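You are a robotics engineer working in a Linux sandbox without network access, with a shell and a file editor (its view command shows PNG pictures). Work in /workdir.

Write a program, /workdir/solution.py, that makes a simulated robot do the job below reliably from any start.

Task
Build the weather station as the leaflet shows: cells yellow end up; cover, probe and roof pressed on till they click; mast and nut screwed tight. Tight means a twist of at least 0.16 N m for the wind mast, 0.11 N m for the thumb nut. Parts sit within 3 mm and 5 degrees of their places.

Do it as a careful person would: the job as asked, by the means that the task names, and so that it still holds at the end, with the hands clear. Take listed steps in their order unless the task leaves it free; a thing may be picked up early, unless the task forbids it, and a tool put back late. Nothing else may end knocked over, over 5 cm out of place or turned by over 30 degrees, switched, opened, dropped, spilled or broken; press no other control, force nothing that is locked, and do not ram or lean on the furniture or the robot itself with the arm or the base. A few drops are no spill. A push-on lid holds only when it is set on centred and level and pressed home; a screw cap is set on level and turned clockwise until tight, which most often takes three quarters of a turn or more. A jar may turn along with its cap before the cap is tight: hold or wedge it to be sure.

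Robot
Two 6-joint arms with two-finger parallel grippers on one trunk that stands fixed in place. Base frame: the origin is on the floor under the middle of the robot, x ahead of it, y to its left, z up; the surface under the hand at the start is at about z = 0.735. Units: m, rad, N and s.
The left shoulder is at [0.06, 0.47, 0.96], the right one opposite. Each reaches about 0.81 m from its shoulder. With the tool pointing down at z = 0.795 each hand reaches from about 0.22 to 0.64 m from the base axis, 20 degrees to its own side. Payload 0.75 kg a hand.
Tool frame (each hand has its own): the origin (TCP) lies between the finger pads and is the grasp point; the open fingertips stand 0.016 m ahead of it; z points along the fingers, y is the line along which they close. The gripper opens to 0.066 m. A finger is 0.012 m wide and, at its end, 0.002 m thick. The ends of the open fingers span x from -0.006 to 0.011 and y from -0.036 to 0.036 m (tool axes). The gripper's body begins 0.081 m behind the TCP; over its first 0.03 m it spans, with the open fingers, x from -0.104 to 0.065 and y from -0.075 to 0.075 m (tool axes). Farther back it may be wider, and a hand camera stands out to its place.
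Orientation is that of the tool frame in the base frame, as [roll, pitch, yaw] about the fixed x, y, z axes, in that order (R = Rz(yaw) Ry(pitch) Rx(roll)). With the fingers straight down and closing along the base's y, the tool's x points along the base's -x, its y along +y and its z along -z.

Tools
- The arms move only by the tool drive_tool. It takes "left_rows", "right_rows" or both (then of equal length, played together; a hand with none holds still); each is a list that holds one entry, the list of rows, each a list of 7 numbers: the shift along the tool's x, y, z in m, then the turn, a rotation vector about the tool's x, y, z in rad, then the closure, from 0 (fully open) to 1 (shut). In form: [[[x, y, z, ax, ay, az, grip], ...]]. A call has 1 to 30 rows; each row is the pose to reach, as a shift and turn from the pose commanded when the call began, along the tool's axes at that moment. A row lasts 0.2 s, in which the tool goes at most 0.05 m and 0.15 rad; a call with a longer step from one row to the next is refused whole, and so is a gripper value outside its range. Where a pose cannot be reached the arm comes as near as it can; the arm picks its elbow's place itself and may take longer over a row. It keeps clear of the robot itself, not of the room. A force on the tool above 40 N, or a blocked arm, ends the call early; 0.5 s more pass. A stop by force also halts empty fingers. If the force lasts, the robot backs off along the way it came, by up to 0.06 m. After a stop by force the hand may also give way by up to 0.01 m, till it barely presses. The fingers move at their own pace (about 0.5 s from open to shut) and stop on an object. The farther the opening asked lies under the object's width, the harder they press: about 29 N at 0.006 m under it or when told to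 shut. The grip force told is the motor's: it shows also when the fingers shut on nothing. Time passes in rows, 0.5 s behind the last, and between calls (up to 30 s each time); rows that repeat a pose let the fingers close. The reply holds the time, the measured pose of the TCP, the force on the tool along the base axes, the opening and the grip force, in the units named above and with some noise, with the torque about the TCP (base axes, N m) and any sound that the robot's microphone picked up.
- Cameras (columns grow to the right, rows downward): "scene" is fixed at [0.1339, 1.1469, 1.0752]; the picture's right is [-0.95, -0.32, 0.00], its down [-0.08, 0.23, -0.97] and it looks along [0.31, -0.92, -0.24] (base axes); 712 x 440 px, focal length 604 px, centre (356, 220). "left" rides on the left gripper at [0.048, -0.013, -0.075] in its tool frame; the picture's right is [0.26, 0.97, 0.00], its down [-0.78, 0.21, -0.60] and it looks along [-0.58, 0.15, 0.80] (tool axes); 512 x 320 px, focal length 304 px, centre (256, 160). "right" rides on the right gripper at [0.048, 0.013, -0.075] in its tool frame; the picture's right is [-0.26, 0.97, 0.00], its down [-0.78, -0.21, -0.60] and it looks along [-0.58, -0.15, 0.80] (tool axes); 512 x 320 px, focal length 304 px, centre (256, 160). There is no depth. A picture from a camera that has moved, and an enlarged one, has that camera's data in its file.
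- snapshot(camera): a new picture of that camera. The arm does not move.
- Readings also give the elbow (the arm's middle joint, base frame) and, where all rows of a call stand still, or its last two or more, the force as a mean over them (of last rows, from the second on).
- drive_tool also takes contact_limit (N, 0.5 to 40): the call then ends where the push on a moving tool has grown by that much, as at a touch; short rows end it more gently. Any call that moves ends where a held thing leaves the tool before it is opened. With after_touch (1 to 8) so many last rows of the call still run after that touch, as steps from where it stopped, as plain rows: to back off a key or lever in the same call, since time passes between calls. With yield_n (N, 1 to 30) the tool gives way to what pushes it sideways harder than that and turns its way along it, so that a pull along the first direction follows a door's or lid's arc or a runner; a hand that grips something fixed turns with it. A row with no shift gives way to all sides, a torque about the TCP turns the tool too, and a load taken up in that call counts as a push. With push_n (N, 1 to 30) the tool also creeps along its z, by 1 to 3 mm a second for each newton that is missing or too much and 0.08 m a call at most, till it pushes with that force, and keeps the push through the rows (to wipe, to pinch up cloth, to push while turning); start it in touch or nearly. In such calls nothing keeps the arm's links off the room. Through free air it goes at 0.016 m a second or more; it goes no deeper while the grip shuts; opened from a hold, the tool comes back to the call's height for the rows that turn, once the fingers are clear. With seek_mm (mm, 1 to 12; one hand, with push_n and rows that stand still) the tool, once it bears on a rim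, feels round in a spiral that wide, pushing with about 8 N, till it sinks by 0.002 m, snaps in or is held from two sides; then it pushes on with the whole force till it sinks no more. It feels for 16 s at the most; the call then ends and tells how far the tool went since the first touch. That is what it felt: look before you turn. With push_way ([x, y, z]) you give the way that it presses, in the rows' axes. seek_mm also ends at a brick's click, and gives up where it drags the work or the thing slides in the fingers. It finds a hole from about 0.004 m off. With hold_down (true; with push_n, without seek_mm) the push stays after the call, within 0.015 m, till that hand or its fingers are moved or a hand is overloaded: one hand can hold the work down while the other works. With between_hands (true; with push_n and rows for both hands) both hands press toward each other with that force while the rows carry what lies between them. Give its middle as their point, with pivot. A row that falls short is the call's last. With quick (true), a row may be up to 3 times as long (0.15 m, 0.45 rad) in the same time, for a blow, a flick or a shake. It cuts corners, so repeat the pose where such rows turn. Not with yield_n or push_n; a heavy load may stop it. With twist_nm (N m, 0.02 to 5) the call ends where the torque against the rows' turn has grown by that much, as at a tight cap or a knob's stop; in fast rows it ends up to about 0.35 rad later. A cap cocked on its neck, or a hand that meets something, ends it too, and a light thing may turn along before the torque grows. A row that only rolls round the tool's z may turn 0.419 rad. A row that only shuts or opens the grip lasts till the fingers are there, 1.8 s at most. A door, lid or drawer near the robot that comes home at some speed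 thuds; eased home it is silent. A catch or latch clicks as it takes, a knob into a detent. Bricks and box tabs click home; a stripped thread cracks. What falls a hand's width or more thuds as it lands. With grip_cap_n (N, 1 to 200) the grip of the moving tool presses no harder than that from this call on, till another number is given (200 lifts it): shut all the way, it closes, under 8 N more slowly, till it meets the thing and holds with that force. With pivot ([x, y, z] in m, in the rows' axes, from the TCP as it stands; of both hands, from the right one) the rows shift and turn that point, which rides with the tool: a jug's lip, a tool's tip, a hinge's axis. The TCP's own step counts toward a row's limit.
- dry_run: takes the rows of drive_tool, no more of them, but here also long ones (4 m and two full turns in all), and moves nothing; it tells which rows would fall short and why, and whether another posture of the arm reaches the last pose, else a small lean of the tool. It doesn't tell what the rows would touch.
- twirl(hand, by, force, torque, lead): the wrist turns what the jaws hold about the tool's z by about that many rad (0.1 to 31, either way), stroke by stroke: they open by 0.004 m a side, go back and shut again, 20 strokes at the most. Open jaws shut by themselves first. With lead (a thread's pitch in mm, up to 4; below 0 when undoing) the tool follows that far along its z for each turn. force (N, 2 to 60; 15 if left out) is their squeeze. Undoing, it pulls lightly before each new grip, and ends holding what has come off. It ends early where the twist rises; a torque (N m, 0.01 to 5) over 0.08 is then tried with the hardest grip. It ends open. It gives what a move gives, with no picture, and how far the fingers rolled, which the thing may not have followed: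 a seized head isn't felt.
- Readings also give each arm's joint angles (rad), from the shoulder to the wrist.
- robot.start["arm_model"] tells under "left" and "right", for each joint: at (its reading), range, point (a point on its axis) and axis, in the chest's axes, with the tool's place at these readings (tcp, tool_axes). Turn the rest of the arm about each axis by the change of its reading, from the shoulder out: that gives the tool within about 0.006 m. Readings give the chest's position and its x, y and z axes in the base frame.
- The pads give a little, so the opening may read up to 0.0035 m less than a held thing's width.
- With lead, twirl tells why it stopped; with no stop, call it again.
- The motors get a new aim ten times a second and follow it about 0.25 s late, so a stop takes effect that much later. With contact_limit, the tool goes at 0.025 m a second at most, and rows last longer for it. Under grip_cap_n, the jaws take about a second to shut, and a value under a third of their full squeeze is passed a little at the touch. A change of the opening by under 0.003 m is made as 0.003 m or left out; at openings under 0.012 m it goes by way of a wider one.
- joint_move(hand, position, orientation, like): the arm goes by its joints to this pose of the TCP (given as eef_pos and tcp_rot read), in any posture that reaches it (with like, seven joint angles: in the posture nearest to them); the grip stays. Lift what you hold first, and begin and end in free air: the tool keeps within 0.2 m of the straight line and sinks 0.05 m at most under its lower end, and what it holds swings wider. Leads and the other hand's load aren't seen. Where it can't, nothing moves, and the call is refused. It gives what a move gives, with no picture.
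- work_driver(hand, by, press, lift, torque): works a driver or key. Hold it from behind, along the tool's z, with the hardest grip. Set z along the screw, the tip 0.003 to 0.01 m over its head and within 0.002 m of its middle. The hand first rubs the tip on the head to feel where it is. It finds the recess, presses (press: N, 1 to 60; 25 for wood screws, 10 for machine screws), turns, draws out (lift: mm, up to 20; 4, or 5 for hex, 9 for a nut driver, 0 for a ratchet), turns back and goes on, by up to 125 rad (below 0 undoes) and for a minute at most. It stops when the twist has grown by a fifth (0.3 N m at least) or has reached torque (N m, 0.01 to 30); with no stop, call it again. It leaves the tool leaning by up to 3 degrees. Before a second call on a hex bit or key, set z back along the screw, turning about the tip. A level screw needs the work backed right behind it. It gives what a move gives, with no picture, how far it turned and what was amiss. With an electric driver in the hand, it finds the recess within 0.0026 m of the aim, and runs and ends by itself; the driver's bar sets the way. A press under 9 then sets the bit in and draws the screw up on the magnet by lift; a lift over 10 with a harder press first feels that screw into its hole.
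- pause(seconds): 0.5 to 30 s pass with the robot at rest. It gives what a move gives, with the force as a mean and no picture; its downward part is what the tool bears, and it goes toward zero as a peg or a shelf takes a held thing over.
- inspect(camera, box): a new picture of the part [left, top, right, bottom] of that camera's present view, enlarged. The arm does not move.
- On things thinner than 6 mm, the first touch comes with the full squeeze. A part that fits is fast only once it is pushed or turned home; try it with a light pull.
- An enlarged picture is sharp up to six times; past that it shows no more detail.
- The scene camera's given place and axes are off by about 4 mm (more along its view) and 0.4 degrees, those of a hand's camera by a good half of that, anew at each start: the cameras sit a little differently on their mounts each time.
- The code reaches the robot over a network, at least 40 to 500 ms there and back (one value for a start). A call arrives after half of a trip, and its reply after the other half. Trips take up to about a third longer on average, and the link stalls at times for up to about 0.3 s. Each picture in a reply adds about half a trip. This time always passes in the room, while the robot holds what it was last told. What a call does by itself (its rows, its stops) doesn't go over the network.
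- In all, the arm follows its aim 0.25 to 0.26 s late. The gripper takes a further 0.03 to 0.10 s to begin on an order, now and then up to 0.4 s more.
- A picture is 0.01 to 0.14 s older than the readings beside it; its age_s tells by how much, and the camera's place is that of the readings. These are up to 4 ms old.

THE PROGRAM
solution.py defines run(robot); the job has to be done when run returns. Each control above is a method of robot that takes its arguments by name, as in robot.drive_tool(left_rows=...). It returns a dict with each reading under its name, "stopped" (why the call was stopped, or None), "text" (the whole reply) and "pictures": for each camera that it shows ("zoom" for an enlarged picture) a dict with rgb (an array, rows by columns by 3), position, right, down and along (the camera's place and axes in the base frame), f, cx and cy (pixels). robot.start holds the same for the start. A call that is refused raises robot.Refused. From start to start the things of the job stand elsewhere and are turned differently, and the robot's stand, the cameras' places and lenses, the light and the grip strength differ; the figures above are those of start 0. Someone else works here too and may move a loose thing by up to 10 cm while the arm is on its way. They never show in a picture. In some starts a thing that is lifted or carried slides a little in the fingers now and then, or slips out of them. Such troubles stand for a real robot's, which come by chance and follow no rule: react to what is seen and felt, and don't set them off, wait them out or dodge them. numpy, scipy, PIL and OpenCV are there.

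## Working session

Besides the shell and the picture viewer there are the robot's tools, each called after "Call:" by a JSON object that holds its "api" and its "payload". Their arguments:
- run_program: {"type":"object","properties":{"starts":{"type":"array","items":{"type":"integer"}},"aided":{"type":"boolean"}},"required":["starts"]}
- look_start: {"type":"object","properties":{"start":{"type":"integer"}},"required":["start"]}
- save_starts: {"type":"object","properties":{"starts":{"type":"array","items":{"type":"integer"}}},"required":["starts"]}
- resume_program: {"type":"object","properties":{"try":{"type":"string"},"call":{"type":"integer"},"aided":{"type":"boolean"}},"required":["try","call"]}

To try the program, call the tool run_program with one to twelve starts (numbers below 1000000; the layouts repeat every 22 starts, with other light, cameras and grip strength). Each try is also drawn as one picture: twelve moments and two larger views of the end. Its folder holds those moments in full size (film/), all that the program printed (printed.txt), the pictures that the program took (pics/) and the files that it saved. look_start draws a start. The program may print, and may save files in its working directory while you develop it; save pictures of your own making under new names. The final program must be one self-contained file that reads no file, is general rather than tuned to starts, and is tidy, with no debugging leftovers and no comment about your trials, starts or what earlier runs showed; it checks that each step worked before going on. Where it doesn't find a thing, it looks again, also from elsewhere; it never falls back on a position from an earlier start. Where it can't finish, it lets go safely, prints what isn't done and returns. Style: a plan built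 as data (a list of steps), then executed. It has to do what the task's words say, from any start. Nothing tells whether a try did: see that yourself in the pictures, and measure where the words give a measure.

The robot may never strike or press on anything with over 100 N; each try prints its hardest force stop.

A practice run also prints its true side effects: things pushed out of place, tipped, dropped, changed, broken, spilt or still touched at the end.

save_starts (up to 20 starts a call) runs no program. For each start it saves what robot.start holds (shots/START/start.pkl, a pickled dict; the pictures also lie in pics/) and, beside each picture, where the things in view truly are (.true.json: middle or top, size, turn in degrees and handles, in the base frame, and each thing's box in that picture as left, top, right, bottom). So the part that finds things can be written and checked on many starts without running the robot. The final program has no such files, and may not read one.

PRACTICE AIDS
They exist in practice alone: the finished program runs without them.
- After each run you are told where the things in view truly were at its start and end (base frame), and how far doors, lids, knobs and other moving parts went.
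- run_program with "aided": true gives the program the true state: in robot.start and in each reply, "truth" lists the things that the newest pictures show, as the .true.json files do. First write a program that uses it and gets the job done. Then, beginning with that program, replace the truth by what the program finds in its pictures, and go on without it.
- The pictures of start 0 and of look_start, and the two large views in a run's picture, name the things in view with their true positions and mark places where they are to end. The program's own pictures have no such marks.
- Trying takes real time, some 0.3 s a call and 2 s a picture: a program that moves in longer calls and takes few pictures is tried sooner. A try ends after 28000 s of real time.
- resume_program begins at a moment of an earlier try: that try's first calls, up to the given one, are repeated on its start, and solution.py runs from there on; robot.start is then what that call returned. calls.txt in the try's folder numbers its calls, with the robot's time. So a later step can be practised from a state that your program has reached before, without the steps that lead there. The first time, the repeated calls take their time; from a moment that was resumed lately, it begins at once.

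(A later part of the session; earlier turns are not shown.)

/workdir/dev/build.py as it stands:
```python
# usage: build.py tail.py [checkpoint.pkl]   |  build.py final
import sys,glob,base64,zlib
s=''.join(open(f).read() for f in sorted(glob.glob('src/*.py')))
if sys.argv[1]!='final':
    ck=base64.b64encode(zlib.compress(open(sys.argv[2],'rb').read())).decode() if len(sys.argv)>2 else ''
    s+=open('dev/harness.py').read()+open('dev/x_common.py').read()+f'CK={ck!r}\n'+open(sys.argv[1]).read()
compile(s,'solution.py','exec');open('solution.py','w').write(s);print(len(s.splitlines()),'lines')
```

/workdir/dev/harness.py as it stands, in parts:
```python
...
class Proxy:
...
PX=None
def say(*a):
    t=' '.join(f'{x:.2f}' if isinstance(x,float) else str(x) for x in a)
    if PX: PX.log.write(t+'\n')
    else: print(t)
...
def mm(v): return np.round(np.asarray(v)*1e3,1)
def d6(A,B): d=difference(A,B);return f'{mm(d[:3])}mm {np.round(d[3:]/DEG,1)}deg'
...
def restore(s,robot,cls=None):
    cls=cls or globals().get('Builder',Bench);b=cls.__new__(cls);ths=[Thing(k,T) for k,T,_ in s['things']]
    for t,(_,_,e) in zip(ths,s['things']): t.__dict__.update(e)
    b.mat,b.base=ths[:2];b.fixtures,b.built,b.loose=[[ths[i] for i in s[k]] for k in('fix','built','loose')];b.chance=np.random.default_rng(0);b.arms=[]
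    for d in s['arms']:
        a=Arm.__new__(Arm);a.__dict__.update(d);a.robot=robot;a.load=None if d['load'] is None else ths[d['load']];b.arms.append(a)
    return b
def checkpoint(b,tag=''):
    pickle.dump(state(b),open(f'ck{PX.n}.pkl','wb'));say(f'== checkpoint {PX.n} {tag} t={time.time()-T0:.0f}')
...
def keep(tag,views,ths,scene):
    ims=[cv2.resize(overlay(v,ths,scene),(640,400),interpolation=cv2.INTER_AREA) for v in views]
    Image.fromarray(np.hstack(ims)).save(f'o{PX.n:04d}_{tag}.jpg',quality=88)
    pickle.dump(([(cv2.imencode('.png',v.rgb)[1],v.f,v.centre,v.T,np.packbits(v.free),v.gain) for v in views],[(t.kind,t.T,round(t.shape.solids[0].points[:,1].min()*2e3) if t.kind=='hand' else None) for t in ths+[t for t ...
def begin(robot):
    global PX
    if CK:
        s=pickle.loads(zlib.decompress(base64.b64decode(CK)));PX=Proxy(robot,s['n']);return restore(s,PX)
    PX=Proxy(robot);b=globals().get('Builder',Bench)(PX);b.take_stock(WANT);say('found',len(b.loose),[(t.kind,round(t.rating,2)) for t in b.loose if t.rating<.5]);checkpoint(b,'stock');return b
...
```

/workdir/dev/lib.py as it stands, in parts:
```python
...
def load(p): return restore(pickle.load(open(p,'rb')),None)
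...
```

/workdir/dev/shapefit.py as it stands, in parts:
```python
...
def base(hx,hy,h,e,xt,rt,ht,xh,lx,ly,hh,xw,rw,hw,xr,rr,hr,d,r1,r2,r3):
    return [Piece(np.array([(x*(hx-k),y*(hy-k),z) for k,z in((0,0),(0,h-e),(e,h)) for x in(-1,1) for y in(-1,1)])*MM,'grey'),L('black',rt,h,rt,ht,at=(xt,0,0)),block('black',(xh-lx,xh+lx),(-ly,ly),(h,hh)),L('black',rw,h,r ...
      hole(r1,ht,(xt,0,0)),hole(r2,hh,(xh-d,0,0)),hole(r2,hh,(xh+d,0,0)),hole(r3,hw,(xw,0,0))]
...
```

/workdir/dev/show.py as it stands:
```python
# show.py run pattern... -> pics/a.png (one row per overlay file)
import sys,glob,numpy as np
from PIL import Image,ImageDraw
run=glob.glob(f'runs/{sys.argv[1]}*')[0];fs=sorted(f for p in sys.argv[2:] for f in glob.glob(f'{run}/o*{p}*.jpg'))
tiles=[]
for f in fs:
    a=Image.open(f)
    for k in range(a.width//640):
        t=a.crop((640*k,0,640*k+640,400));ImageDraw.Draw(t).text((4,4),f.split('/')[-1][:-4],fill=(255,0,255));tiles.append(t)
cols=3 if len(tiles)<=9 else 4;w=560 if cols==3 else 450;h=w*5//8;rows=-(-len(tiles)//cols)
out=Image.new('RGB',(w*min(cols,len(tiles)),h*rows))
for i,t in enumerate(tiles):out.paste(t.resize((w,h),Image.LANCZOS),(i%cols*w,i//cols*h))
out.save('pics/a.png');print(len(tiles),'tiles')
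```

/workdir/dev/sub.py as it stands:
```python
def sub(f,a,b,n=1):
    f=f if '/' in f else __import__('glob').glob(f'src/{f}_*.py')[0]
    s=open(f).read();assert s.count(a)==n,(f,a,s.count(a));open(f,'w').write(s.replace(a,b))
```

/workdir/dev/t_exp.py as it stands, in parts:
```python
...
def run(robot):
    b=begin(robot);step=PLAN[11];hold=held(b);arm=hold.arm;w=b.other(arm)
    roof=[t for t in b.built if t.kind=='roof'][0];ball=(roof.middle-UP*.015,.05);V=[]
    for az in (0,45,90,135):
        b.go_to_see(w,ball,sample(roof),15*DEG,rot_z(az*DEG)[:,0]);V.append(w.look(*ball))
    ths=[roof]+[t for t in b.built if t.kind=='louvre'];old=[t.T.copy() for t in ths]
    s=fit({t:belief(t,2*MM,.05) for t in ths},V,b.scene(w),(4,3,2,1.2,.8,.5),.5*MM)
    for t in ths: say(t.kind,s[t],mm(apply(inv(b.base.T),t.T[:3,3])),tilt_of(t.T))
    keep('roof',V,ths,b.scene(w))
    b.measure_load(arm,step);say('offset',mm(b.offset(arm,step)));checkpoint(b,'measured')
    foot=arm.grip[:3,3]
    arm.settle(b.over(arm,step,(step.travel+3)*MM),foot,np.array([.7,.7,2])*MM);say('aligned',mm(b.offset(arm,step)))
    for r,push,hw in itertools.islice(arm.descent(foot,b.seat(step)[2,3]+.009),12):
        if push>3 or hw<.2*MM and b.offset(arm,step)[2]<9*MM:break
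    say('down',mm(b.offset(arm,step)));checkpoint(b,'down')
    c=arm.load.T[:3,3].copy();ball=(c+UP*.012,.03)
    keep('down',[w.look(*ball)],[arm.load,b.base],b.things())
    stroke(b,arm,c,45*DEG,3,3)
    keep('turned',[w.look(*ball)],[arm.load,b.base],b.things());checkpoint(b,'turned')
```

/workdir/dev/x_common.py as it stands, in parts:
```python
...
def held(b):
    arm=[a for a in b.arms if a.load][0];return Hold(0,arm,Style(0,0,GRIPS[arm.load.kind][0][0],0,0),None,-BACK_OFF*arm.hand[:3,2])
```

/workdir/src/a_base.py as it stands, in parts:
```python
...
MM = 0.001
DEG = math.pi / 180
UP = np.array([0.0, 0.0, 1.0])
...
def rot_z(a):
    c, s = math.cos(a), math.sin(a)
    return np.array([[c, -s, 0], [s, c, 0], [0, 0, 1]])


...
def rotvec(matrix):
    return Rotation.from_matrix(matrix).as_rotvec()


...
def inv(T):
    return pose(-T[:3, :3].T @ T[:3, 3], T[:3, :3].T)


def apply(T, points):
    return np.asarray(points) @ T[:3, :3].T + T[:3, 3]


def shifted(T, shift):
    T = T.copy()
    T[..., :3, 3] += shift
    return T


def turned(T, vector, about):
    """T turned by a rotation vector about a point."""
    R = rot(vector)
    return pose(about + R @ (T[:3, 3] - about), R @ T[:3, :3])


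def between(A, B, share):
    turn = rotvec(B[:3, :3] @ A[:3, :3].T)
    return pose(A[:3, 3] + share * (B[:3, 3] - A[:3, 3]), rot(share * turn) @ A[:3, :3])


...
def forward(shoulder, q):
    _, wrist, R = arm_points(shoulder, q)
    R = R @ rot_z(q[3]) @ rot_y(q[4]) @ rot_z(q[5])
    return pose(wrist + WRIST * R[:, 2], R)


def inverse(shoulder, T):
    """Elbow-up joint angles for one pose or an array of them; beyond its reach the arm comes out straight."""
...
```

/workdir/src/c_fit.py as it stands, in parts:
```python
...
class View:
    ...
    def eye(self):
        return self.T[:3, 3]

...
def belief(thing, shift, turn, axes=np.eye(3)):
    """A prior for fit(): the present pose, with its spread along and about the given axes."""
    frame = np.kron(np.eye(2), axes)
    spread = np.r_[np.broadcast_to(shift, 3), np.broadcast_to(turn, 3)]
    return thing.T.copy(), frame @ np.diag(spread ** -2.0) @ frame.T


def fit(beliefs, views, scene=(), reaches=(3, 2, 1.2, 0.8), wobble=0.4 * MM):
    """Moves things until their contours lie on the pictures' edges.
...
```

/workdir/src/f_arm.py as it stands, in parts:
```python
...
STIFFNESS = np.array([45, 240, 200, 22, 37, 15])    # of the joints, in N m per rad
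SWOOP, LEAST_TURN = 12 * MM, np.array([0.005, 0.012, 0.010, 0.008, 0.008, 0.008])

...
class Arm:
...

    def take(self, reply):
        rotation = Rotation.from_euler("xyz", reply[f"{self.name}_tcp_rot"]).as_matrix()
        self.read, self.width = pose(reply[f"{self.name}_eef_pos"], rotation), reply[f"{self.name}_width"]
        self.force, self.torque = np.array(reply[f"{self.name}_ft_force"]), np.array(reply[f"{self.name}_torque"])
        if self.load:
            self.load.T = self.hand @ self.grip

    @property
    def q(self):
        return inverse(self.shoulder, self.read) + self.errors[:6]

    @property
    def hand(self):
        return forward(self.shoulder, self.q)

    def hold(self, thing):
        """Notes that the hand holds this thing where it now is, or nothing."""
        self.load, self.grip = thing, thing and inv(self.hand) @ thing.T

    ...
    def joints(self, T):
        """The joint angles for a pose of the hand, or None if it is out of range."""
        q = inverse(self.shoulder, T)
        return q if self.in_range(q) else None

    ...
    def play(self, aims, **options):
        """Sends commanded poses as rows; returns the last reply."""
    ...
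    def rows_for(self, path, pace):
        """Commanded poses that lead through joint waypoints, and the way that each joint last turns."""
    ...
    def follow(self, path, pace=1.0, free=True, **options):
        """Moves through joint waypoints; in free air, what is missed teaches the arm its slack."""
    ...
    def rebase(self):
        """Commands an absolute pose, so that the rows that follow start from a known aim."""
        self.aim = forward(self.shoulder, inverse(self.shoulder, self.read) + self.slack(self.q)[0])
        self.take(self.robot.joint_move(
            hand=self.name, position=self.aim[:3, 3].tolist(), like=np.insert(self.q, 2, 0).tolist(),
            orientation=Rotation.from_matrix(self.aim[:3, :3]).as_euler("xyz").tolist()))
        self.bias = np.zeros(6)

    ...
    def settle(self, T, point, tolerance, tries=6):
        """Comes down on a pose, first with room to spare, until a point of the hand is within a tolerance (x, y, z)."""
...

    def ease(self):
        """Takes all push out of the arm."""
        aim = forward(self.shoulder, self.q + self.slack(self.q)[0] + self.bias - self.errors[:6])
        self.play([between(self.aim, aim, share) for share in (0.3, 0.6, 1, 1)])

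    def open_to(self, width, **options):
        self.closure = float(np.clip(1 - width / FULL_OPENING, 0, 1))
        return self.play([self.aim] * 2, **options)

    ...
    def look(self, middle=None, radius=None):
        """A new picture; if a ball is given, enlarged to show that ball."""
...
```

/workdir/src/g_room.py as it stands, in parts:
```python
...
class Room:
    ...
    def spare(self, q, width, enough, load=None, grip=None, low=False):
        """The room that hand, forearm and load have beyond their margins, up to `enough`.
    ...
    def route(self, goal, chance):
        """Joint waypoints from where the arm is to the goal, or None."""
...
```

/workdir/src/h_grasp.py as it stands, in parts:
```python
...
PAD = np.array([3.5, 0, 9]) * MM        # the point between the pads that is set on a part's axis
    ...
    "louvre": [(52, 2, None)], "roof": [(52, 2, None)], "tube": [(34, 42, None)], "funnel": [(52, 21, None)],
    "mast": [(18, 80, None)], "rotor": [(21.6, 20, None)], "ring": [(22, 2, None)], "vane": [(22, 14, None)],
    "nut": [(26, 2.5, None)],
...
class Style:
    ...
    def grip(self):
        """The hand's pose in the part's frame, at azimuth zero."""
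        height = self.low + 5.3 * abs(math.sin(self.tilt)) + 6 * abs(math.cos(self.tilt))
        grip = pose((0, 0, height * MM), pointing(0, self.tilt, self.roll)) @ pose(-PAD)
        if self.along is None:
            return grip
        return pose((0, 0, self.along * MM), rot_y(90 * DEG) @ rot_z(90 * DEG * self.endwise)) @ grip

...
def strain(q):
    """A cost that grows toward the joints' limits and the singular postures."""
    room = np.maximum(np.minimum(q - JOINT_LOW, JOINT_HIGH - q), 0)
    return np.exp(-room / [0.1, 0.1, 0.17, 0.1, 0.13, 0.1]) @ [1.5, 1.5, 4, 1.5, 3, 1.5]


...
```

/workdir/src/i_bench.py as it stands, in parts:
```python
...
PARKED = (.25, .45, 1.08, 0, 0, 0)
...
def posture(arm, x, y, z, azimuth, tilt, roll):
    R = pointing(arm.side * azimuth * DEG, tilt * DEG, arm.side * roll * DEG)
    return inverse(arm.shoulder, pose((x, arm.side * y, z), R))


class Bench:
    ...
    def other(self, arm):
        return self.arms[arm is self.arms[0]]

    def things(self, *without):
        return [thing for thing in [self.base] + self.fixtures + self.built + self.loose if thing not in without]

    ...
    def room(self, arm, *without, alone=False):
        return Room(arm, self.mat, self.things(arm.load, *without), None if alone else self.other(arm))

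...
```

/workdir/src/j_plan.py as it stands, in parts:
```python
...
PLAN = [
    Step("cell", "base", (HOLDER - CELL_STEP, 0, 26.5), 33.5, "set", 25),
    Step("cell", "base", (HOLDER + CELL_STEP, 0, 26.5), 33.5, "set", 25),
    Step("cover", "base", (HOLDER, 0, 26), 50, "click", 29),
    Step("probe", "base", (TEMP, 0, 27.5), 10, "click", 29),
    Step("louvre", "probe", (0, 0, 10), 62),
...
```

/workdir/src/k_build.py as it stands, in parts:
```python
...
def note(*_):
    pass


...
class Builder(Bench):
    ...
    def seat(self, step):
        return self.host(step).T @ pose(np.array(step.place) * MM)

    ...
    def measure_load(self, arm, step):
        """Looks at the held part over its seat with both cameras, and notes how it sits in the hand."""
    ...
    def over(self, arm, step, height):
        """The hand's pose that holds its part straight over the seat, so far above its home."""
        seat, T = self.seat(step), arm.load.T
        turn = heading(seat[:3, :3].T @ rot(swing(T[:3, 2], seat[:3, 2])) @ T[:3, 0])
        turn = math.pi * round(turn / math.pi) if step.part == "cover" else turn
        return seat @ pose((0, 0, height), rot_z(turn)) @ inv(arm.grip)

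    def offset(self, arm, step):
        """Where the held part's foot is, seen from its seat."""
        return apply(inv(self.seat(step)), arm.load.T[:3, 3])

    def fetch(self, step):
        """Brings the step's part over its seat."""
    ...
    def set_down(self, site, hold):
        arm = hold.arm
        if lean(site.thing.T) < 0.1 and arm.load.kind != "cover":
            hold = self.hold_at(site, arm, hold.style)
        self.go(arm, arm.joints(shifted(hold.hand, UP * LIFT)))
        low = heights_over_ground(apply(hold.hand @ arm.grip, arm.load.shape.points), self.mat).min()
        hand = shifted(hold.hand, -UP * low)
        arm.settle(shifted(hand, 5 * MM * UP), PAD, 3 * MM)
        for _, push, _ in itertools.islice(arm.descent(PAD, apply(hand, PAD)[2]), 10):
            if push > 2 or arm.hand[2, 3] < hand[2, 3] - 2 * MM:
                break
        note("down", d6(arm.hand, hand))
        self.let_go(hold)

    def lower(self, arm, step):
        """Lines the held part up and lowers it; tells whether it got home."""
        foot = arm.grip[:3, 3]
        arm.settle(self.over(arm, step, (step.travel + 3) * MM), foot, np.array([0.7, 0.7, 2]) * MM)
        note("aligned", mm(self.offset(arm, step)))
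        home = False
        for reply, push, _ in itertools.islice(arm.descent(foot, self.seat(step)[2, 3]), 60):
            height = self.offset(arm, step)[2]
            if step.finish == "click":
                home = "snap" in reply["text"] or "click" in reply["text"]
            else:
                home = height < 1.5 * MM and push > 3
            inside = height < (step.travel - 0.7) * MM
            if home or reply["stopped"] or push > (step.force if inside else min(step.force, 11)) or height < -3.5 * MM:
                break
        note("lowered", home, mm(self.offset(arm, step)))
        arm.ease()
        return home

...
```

View /workdir/pics/a.png

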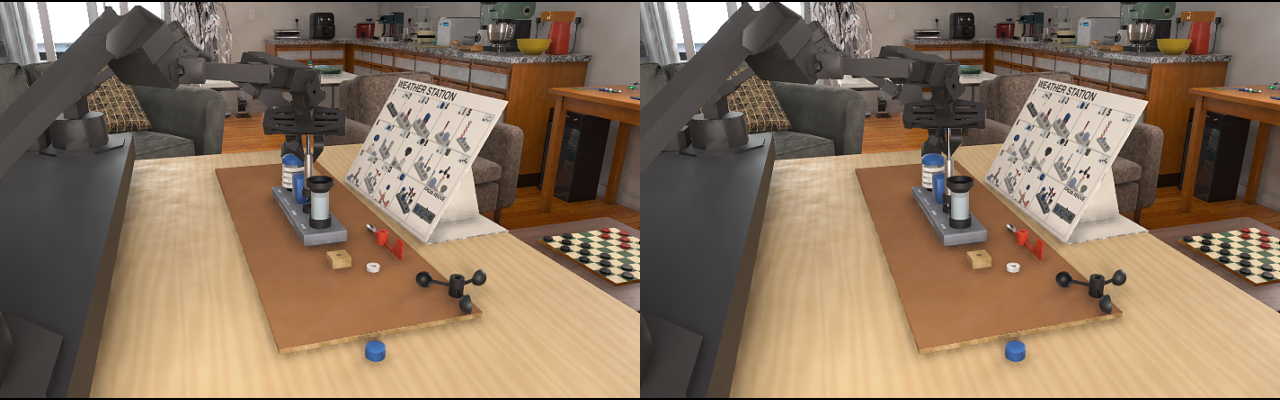

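```bash
cd /workdir; export OMP_NUM_THREADS=1 OPENBLAS_NUM_THREADS=1
python3 - <<'E'
exec(open('dev/sub.py').read())
sub('dev/harness.py',"PX=Proxy(robot,s['n']);return restore(s,PX)","""PX=Proxy(robot,s['n']);b=restore(s,PX)
        for a in b.arms:
            old=a.read;a.take(robot.start);say('resumed',a.name,d6(old,a.read),mm(a.width))
            if not a.load: a.rebase()
        return b""")
sub('dev/t_exp.py',"""b=begin(robot);step=PLAN[11];hold=held(b);arm=hold.arm;w=b.other(arm)
""","""b=begin(robot);step=PLAN[11];hold=b.fetch(step);arm=hold.arm;w=b.other(arm)
""")
s=open('dev/t_exp.py').read();i=s.index("    roof=[t");j=s.index("    b.measure_load");open('dev/t_exp.py','w').write(s[:i]+s[j:])
sub('h','"mast": [(18, 80, None)]','"mast": [(18, 70, None)]')
E
cat >> dev/t_exp.py <<'E'
    arm.hold(None);arm.open_to(hold.style.opening)
    keep('open',[w.look(*ball),w.look(c+UP*.08,.1)],[b.base],b.things());checkpoint(b,'open')
E
python3 dev/build.py dev/t_exp.py runs/021_start3/ck651.pkl
```

```text
1990 lines
```

Call:
{"api": "resume_program", "payload": {"try": "021_start3", "call": 651}}

```text
start 3: the program ran to its end; ended at 1715 s after 51 calls; force stops 0; side effects: none; picture: runs/024_start3/film.png
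truly, at the start (base frame, m): penlight cell middle [0.518, 0.328, 0.769], turned -157.0 degrees; penlight cell middle [0.474, 0.366, 0.769], turned -62.0 degrees; shield louvre middle [0.447, 0.087, 0.75], turned -163.0 degrees; shield louvre middle [0.418, 0.461, 0.75], turned 91.0 degrees; shield louvre middle [0.601, 0.455, 0.75], turned 52.0 degrees; shield louvre middle [0.446, 0.201, 0.75], turned 16.0 degrees; rain tube middle [0.479, -0.199, 0.779], turned 137.0 degrees; rain funnel middle [0.494, -0.323, 0.76], turned -20.0 degrees; cup rotor middle [0.691, -0.322, 0.759], turned 17.0 degrees; spacer ring middle [0.588, -0.214, 0.748], turned 78.0 degrees; wind vane middle [0.645, -0.126, 0.764], turned -90.0 degrees; cell cover middle [0.692, 0.418, 0.758], turned -114.0 degrees; temperature probe middle [0.63, 0.265, 0.786], turned -90.0 degrees; shield roof middle [0.492, 0.474, 0.753], turned -70.0 degrees; wind mast middle [0.54, -0.175, 0.834], turned -90.0 degrees; thumb nut middle [0.509, -0.417, 0.743], turned -78.0 degrees
truly, at the end (base frame, m): shield louvre middle [0.541, 0.158, 0.801], turned -157.0 degrees; shield louvre middle [0.542, 0.158, 0.827], turned -85.0 degrees; shield louvre middle [0.542, 0.158, 0.814], turned 98.0 degrees; shield louvre middle [0.541, 0.158, 0.788], turned -123.0 degrees; rain tube middle [0.539, -0.062, 0.805], turned -138.0 degrees; rain funnel middle [0.539, -0.062, 0.845], turned 111.0 degrees; cup rotor middle [0.692, -0.323, 0.759], turned 17.0 degrees; spacer ring middle [0.589, -0.214, 0.748], turned 77.0 degrees; wind vane middle [0.646, -0.126, 0.764], turned -90.0 degrees; cell cover middle [0.541, 0.083, 0.799], turned 89.0 degrees; temperature probe middle [0.542, 0.158, 0.808], turned -62.0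 degrees; shield roof middle [0.543, 0.158, 0.845], turned 135.0 degrees; wind mast middle [0.54, 0.013, 0.861], turned -146.0 degrees; thumb nut middle [0.509, -0.417, 0.743], turned -78.0 degrees; weather station base middle [0.541, 0.048, 0.774], turned -90.0 degrees; cork work board middle [0.541, 0.05, 0.747], turned -90.0 degrees
```

```bash
cd /workdir; cat runs/024_start3/log.txt; python3 dev/show.py 024 hover down turned open
```

```text
resumed left [0.6 1.  1.1]mm [-0.1  0.1  0.1]deg 64.00
resumed right [-1.6  0.8 -0.7]mm [-0.1  0.3  0.2]deg 64.40
  [654] {} None left hand out of reach, approached as far as the arm can: row 28 (row 28: joint 6 at its end (1 is at the shoulder); short by 0.004 m and 0.052 rad)
  [655] {} None left hand out of reach, approached as far as the arm can: row 1 (row 1: joint 6 at its end (1 is at the shoulder); short by 0.008 m and 0.105 rad)
examine mast (0.8, 100) 0.71 [-0.5  1.   0.1]mm [0.  0.3 0.4]deg
hold right 35.00 Style(tilt=0.6108652381980153, roll=0, span=18, low=70, azimuth=None, along=None, endwise=False) 0.39 direct
pre (0.8367346938775511, 41) 0.00 [ 0.9 -0.3  0. ]mm [-0.  0.  0.]deg
    swoop [ 1.1 -0.3 -0.7] [-0.8  1.7 -0.2  5.6  0.6 -3.4]
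    swoop [-0.9 -0.1 -2.9] [-0.7 -2.3  0.   5.  -0.1 -1.3]
    swoop [ 0.2 -0.2  1.2] [-0.7 -0.8  0.7  6.3 -0.9 -0.5]
    swoop [ 0.2 -1.   0.3] [ 0.5  0.5 -1.1  5.7 -0.5  1.2]
at [-0.2  1.  -0.3]mm [-0.   0.1 -0. ]deg
width 16.50 18 [-0.2  1.   0.4]mm [ 0.1 -0.  -0. ]deg
lifted 16.50
  [673] {} None left hand out of reach, approached as far as the arm can: row 6 (row 6: joint 4 at its end (1 is at the shoulder); short by 0.02 m and 0.105 rad)
  [675] {} None left hand out of reach, approached as far as the arm can: row 4 (row 4: joint 5 at its end (1 is at the shoulder); short by 0.012 m and 0.07 rad)
  [676] {} None left hand out of reach, approached as far as the arm can: row 1 (row 1: joint 5 at its end (1 is at the shoulder); short by 0.015 m and 0.105 rad)
measure (0.9024390243902439, 37) (0.8266666666666667, 62) in hand [ 4.8 -0.3 -4.8]mm [-0.1  5.4  0.1]deg base [ 0.5 -0.   0.4]mm [-0. -0.  0.]deg host [ 0.5 -0.   0.4]mm [-0. -0.  0.]deg
offset [ 5.8 -2.8 26.1]
== checkpoint 678 measured t=1204
    swoop [-0.6  0.3  1.5] [ 0.5 -1.3  3.5  4.  -4.4  0.3]
    swoop [ 0.6 -1.2  0.4] [ 2.1 -2.4  6.9  4.5 -7.6 -0.6]
    swoop [-0.3  1.2  0.4] [ 0.  -3.1  9.2  7.9 -7.3 -5.3]
    swoop [-0.3  0.6  0.1] [-0.7 -2.2  7.3  7.9 -5.3 -7.5]
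aligned [-0.6 -0.3 13.1]
    low [0.1 0.2] 4.10 f 0.00 push 1.89 F [-4.53 -0.9   6.7 ]
    low [0.1 0.2] 4.20 f 0.00 push 0.84 F [-5.  -1.3  5.6]
    low [0.1 0.3] 4.20 f 0.00 push -0.61 F [ 6.46 -0.85  5.4 ]
    low [0.1 0.3] 4.20 f 0.00 push 0.16 F [ 5.77 -0.27  6.1 ]
    low [0.1 0.3] 4.20 f 0.00 push -0.71 F [ 5.48 -0.15  5.2 ]
    low [0.1 0.4] 4.20 f 0.00 push -0.16 F [6.85 0.4  5.9 ]
    low [0.1 0.4] 4.20 f 0.00 push -0.09 F [ 5.31 -0.66  5.8 ]
    low [0.1 0.6] 4.20 f 0.00 push -0.75 F [ 5.93 -0.4   5.2 ]
    low [0.1 0.6] 4.20 f 0.00 push -2.02 F [ 5.66 -0.56  3.9 ]
    low [0.1 0.6] 4.20 f 0.00 push -0.81 F [ 6.45 -0.71  5.2 ]
    low [0.1 0.6] 4.20 f 0.00 push 0.16 F [4.88 0.22 6.  ]
    low [0.1 0.6] 4.20 f 0.00 push -0.57 F [ 6.12 -0.95  5.4 ]
down [-1.3 -0.1 13.2]
== checkpoint 694 down t=1313
  stroke -14.30 foot [-2.1 -1.2 -0.1] M [ 0.19 -0.08 -0.04] F [11.96 -0.14 -2.4 ] w 16.40
  stroke -29.80 foot [-2.6  0.2 -0. ] M [ 0.19 -0.03  0.04] F [-17.75   0.17   7.1 ] w 16.40
  stroke -44.90 foot [-1.2 -2.  -5.6] M [0.31 0.02 0.17] F [-12.64  -1.52   1.7 ] w 16.60
== checkpoint 699 turned t=1350
== checkpoint 702 open t=1356
7 tiles
```

View /workdir/pics/a.png

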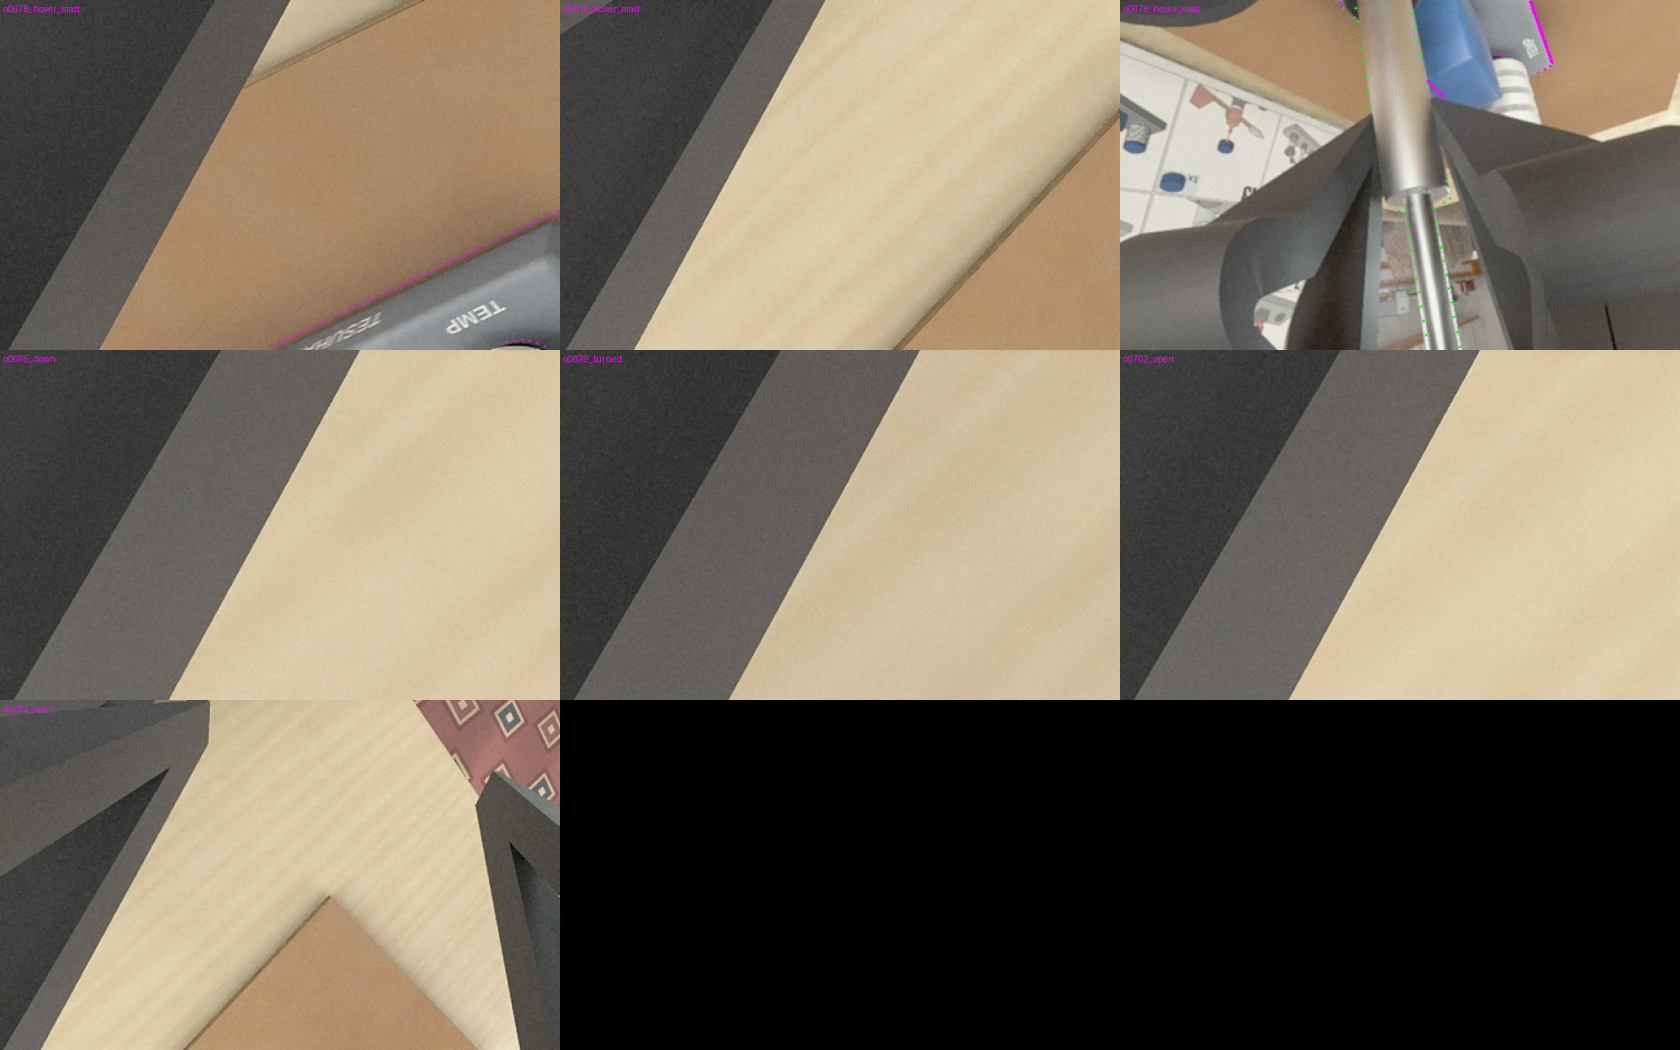

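```bash
cd /workdir; cat > dev/t_a.py <<'E'
def run(robot):
    print(robot.start['left_joint angles'],robot.start['right_joint angles'])
    b=begin(robot)
    r=PX.pause(seconds=.5);print(r['left_joint angles'],r['right_joint angles'])
    for a in b.arms: print(a.q,inverse(a.shoulder,a.aim))
    a=b.arms[0];p=b.room(a).route(posture(a,*PARKED),b.chance);print(p)
    aims,_=a.rows_for([via for via in p for _ in range(2)][:-1],1)
    for k in range(0,len(aims),4):
        r=a.play(aims[k:k+4]);print(r['left_joint angles'],inverse(a.shoulder,a.aim))
E
python3 dev/build.py dev/t_a.py runs/021_start3/ck651.pkl
```

```text
1973 lines
```

Call:
{"api": "resume_program", "payload": {"try": "021_start3", "call": 651}}

```text
start 3: the program ran to its end; ended at 1612 s after 11 calls; force stops 0; side effects: none; picture: runs/025_start3/film.png
truly, at the start (base frame, m): penlight cell middle [0.518, 0.328, 0.769], turned -157.0 degrees; penlight cell middle [0.474, 0.366, 0.769], turned -62.0 degrees; shield louvre middle [0.447, 0.087, 0.75], turned -163.0 degrees; shield louvre middle [0.418, 0.461, 0.75], turned 91.0 degrees; shield louvre middle [0.601, 0.455, 0.75], turned 52.0 degrees; shield louvre middle [0.446, 0.201, 0.75], turned 16.0 degrees; rain tube middle [0.479, -0.199, 0.779], turned 137.0 degrees; rain funnel middle [0.494, -0.323, 0.76], turned -20.0 degrees; cup rotor middle [0.691, -0.322, 0.759], turned 17.0 degrees; spacer ring middle [0.588, -0.214, 0.748], turned 78.0 degrees; wind vane middle [0.645, -0.126, 0.764], turned -90.0 degrees; cell cover middle [0.692, 0.418, 0.758], turned -114.0 degrees; temperature probe middle [0.63, 0.265, 0.786], turned -90.0 degrees; shield roof middle [0.492, 0.474, 0.753], turned -70.0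 degrees; wind mast middle [0.54, -0.175, 0.834], turned -90.0 degrees; thumb nut middle [0.509, -0.417, 0.743], turned -78.0 degrees
truly, at the end (base frame, m): shield louvre middle [0.543, 0.159, 0.801], turned -158.0 degrees; shield louvre middle [0.544, 0.159, 0.827], turned -85.0 degrees; shield louvre middle [0.544, 0.159, 0.814], turned 98.0 degrees; shield louvre middle [0.543, 0.159, 0.788], turned -123.0 degrees; rain tube middle [0.541, -0.06, 0.805], turned -139.0 degrees; rain funnel middle [0.541, -0.06, 0.845], turned 111.0 degrees; cup rotor middle [0.692, -0.323, 0.759], turned 17.0 degrees; spacer ring middle [0.589, -0.214, 0.748], turned 77.0 degrees; wind vane middle [0.646, -0.126, 0.764], turned -90.0 degrees; cell cover middle [0.541, 0.084, 0.799], turned 90.0 degrees; shield roof middle [0.544, 0.159, 0.845], turned 135.0 degrees; wind mast middle [0.541, -0.175, 0.834], turned -90.0 degrees; thumb nut middle [0.509, -0.417, 0.743], turned -78.0 degrees; weather station base middle [0.542, 0.049, 0.774], turned -90.0 degrees; cork work board middle [0.541, 0.05, 0.747], turned -90.0 degrees; weather station leaflet middle [0.816, 0.079, 0.868], turned -88.0 degrees
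[1.684, 0.684, 0.0, 1.569, -1.782, 1.503, -1.641] [0.735, 0.785, 0.0, 0.89, -0.063, 1.121, -0.01]
[1.681, 0.67, 0.0, 1.564, 1.361, -1.494, 1.499] [0.735, 0.785, 0.0, 0.89, -0.063, 1.121, -0.01]
[-1.7   0.67  1.57  1.82  1.49  1.66] [-1.69  0.66  1.56  1.78  1.5   1.64]
[ 0.73  0.78  0.9  -0.04  1.13 -0.02] [ 0.73  0.76  0.89 -0.06  1.11 -0.01]
[array([-0.1 , -0.56,  2.02,  0.  ,  1.68, -0.1 ])]
[1.513, 0.557, 0.0, 1.597, 1.545, -1.503, 1.674] [-1.52  0.52  1.6   1.6   1.51  1.46]
[1.304, 0.391, 0.0, 1.663, 1.784, -1.532, 1.909] [-1.31  0.36  1.66  1.35  1.54  1.23]
[1.094, 0.225, 0.0, 1.73, 2.028, -1.557, 2.145] [-1.09  0.2   1.72  1.11  1.56  0.99]
[0.887, 0.056, 0.0, 1.796, 2.271, -1.585, 2.386] [-0.88  0.04  1.78  0.87  1.59  0.76]
[0.668, -0.101, 0.0, 1.847, 2.513, -1.606, 2.613] [-0.67 -0.12  1.84  0.62  1.61  0.52]
[0.457, -0.258, 0.0, 1.899, 2.758, -1.635, 2.852] [-0.46 -0.28  1.9   0.38  1.64  0.29]
[0.262, -0.407, 0.0, 1.953, 2.979, -1.66, 3.054] [-0.24 -0.44  1.97  0.14  1.66  0.05]
[0.243, -0.415, 0.0, 1.955, 2.993, -1.662, 3.06] [-0.08 -0.56  2.01 -0.04  1.68 -0.13]
```

```bash
cd /workdir; export OMP_NUM_THREADS=1 OPENBLAS_NUM_THREADS=1
python3 - <<'E'
exec(open('dev/sub.py').read())
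sub('f',"like=np.insert(self.q, 2, 0).tolist()","like=self.angles")
sub('f',"""        if self.load:
            self.load.T = self.hand @ self.grip
""","""        self.angles = [float(angle) for angle in reply[f"{self.name}_joint angles"]]
        if self.load:
            self.load.T = self.hand @ self.grip
""")
s=open('src/f_arm.py').read();i=s.index("    @property\n    def thrust");j=s.index("    def ease")
s=s[:i]+'''    def pressing(self, q, point):
        """The lead of each joint's aim that makes a point of the hand press down with one newton."""
        heights = [apply(forward(self.shoulder, q + d), point)[2] for d in np.vstack([1e-4 * np.eye(6), np.zeros(6)])]
        return (heights[6] - np.array(heights[:6])) / 1e-4 / STIFFNESS

    def descent(self, point, floor):
        """Goes on straight down step by step, the shorter the nearer a point of the hand is to the floor's height.

        What resists is met with a growing push on that point.  Yields each step's reply and the push that was in vain.
        """
        height = lambda: apply(self.hand, point)[2]
        top, lead = self.hand, inverse(self.shoulder, self.aim) - self.q
        start, force = height(), 0.0
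        while True:
            before = height()
            stride = np.clip(min(start - before - 3 * MM, before - floor - 3 * MM), 2 * MM, 2 * MM if force else 7 * MM)
            q = inverse(self.shoulder, shifted(top, (before - stride - start) * UP))
            aim = forward(self.shoulder, q + lead + force * self.pressing(q, point))
            reply = self.play([between(self.aim, aim, 0.5), aim, aim, aim])
            headway = before - height()
            note("    low", mm(apply(self.hand, point) - apply(top, point))[:2], mm(height() - floor), "f", force, "F", self.force @ rot_z(q[0]))
            stuck = headway < 0.5 * MM
            yield reply, (force + STRIDE_PUSH) * stuck
            force = 1.25 * force + 1.2 if stuck else max(force - SPRING * (headway - stride), 0.0) * (force > 0)

'''+s[j:]
open('src/f_arm.py','w').write(s)
sub('f',"SWOOP, LEAST_TURN","SPRING, STRIDE_PUSH = 400, 1.5                      # a hand's upward give in N per m, and the push of a blocked step\nSWOOP, LEAST_TURN")
sub('k',"for _, push, _ in itertools","for _, push in itertools")
sub('k',"for reply, push, _ in itertools","for reply, push in itertools")
E
cat > dev/t_exp.py <<'E'
def tilt_of(T): return np.round(T[:2,2]/DEG,1)
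def stroke(b,arm,H0,centre,a0,a1,force,parts=1,free=False,**o):
    pad=apply(inv(H0),centre)
    for p in range(parts):
        A=np.linspace(a0+(a1-a0)*p/parts,a0+(a1-a0)*(p+1)/parts,1+math.ceil(abs(a1-a0)/parts/.1))[1:]
        path=[inverse(arm.shoulder,turned(H0,a*UP,centre)) for a in A]
        old=arm.bias.copy();arm.bias=old+force*arm.pressing(arm.q,pad)
        r=arm.follow(path,.5,False,**o)
        if not r['stopped']: arm.bias=old
        say('  stroke' if not free else '  free  ',round(rotvec(arm.hand[:3,:3]@H0[:3,:3].T)[2]/DEG,1),'pad',mm(apply(arm.hand,pad)-centre),'M',arm.torque,'F',arm.force@rot_z(arm.q[0]),'w',mm(arm.width),'dq',mm(arm.q-path[-1]))
        if r['stopped']: break
    return r
def sweep(b,arm,H0,centre,opening,th):
    room=b.room(arm,th);out=[]
    for sgn in(1,-1):
        a=0
        while abs(a)<70*DEG:
            q=arm.joints(turned(H0,(a+sgn*3*DEG)*UP,centre))
            if q is None or strain(q)>2.2 or room.spare(q,opening,4*MM)<4*MM:break
            a+=sgn*3*DEG
        out.append(a)
    return out
def see(b,w,th,ball,tag):
    v=[w.look(*ball)];T=th.T.copy();bb=b.base.T.copy()
    s=fit({th:belief(th,3*MM,.005),b.base:belief(b.base,(2*MM,2*MM,.2*MM),(.001,.001,.01))},v,b.things(),(4,2,1,.6),.1*MM)
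    say('see',s[th],mm(apply(inv(b.base.T),th.T[:3,3])),'base',d6(bb,b.base.T));keep(tag,v,[th,b.base],b.things());th.T=T;b.base.T=bb
def run(robot):
    b=begin(robot);step=PLAN[11];hold=b.fetch(step);arm=hold.arm;w=b.other(arm);th=arm.load
    b.measure_load(arm,step);say('offset',mm(b.offset(arm,step)));checkpoint(b,'measured')
    foot=arm.grip[:3,3]
    arm.settle(b.over(arm,step,(step.travel+3)*MM),foot,np.array([.7,.7,2])*MM);say('aligned',mm(b.offset(arm,step)))
    for r,push in itertools.islice(arm.descent(foot,b.seat(step)[2,3]+.009),16):
        if push>3:break
    say('down',mm(b.offset(arm,step)));checkpoint(b,'down')
    if b.offset(arm,step)[2]>8*MM:return
    H0=arm.hand;c=np.r_[b.seat(step)[:2,3],apply(H0,PAD)[2]];ball=(b.seat(step)[:3,3]+UP*.02,.03)
    see(b,w,th,ball,'down')
    hi,lo=sweep(b,arm,H0,c,hold.style.opening,th);say('sweep',hi/DEG,lo/DEG)
    stroke(b,arm,H0,c,0,lo,2,3)
    arm.hold(None);arm.open_to(hold.style.opening);see(b,w,th,ball,'s')
    stroke(b,arm,H0,c,lo,hi,0,4,True);stroke(b,arm,H0,c,hi,lo,0,4,True)
    for k in range(14):
        stroke(b,arm,H0,c,lo,hi,0,1,True)
        arm.open_to(0)
        r=stroke(b,arm,H0,c,hi,lo,0,1,twist_nm=.2)
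        arm.open_to(hold.style.opening);see(b,w,th,ball,'s')
        if r['stopped']:break
    checkpoint(b,'end')
E
python3 dev/build.py dev/t_exp.py runs/021_start3/ck651.pkl
```

```text
2012 lines
```

Call:
{"api": "resume_program", "payload": {"try": "021_start3", "call": 651}}

```text
start 3: the program ran to its end; ended at 2060 s after 149 calls; force stops 0; side effects: none; picture: runs/026_start3/film.png
truly, at the start (base frame, m): penlight cell middle [0.518, 0.328, 0.769], turned -157.0 degrees; penlight cell middle [0.474, 0.366, 0.769], turned -62.0 degrees; shield louvre middle [0.447, 0.087, 0.75], turned -163.0 degrees; shield louvre middle [0.418, 0.461, 0.75], turned 91.0 degrees; shield louvre middle [0.601, 0.455, 0.75], turned 52.0 degrees; shield louvre middle [0.446, 0.201, 0.75], turned 16.0 degrees; rain tube middle [0.479, -0.199, 0.779], turned 137.0 degrees; rain funnel middle [0.494, -0.323, 0.76], turned -20.0 degrees; cup rotor middle [0.691, -0.322, 0.759], turned 17.0 degrees; spacer ring middle [0.588, -0.214, 0.748], turned 78.0 degrees; wind vane middle [0.645, -0.126, 0.764], turned -90.0 degrees; cell cover middle [0.692, 0.418, 0.758], turned -114.0 degrees; temperature probe middle [0.63, 0.265, 0.786], turned -90.0 degrees; shield roof middle [0.492, 0.474, 0.753], turned -70.0 degrees; wind mast middle [0.54, -0.175, 0.834], turned -90.0 degrees; thumb nut middle [0.509, -0.417, 0.743], turned -78.0 degrees
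truly, at the end (base frame, m): shield louvre middle [0.541, 0.158, 0.801], turned -158.0 degrees; shield louvre middle [0.541, 0.158, 0.827], turned -85.0 degrees; shield louvre middle [0.541, 0.158, 0.814], turned 98.0 degrees; shield louvre middle [0.541, 0.158, 0.788], turned -124.0 degrees; rain tube middle [0.54, -0.061, 0.805], turned -140.0 degrees; rain funnel middle [0.539, -0.061, 0.845], turned 111.0 degrees; cup rotor middle [0.691, -0.323, 0.759], turned 17.0 degrees; spacer ring middle [0.588, -0.215, 0.748], turned 77.0 degrees; wind vane middle [0.645, -0.127, 0.764], turned -90.0 degrees; cell cover middle [0.541, 0.083, 0.799], turned 90.0 degrees; shield roof middle [0.541, 0.158, 0.845], turned 135.0 degrees; wind mast middle [0.54, 0.013, 0.857], turned -166.0 degrees; thumb nut middle [0.509, -0.417, 0.743], turned -78.0 degrees; weather station base middle [0.541, 0.048, 0.774], turned -90.0 degrees; cork work board middle [0.541, 0.049, 0.747], turned -90.0 degrees; weather station leaflet middle [0.816, 0.079, 0.868], turned -88.0 degrees
```

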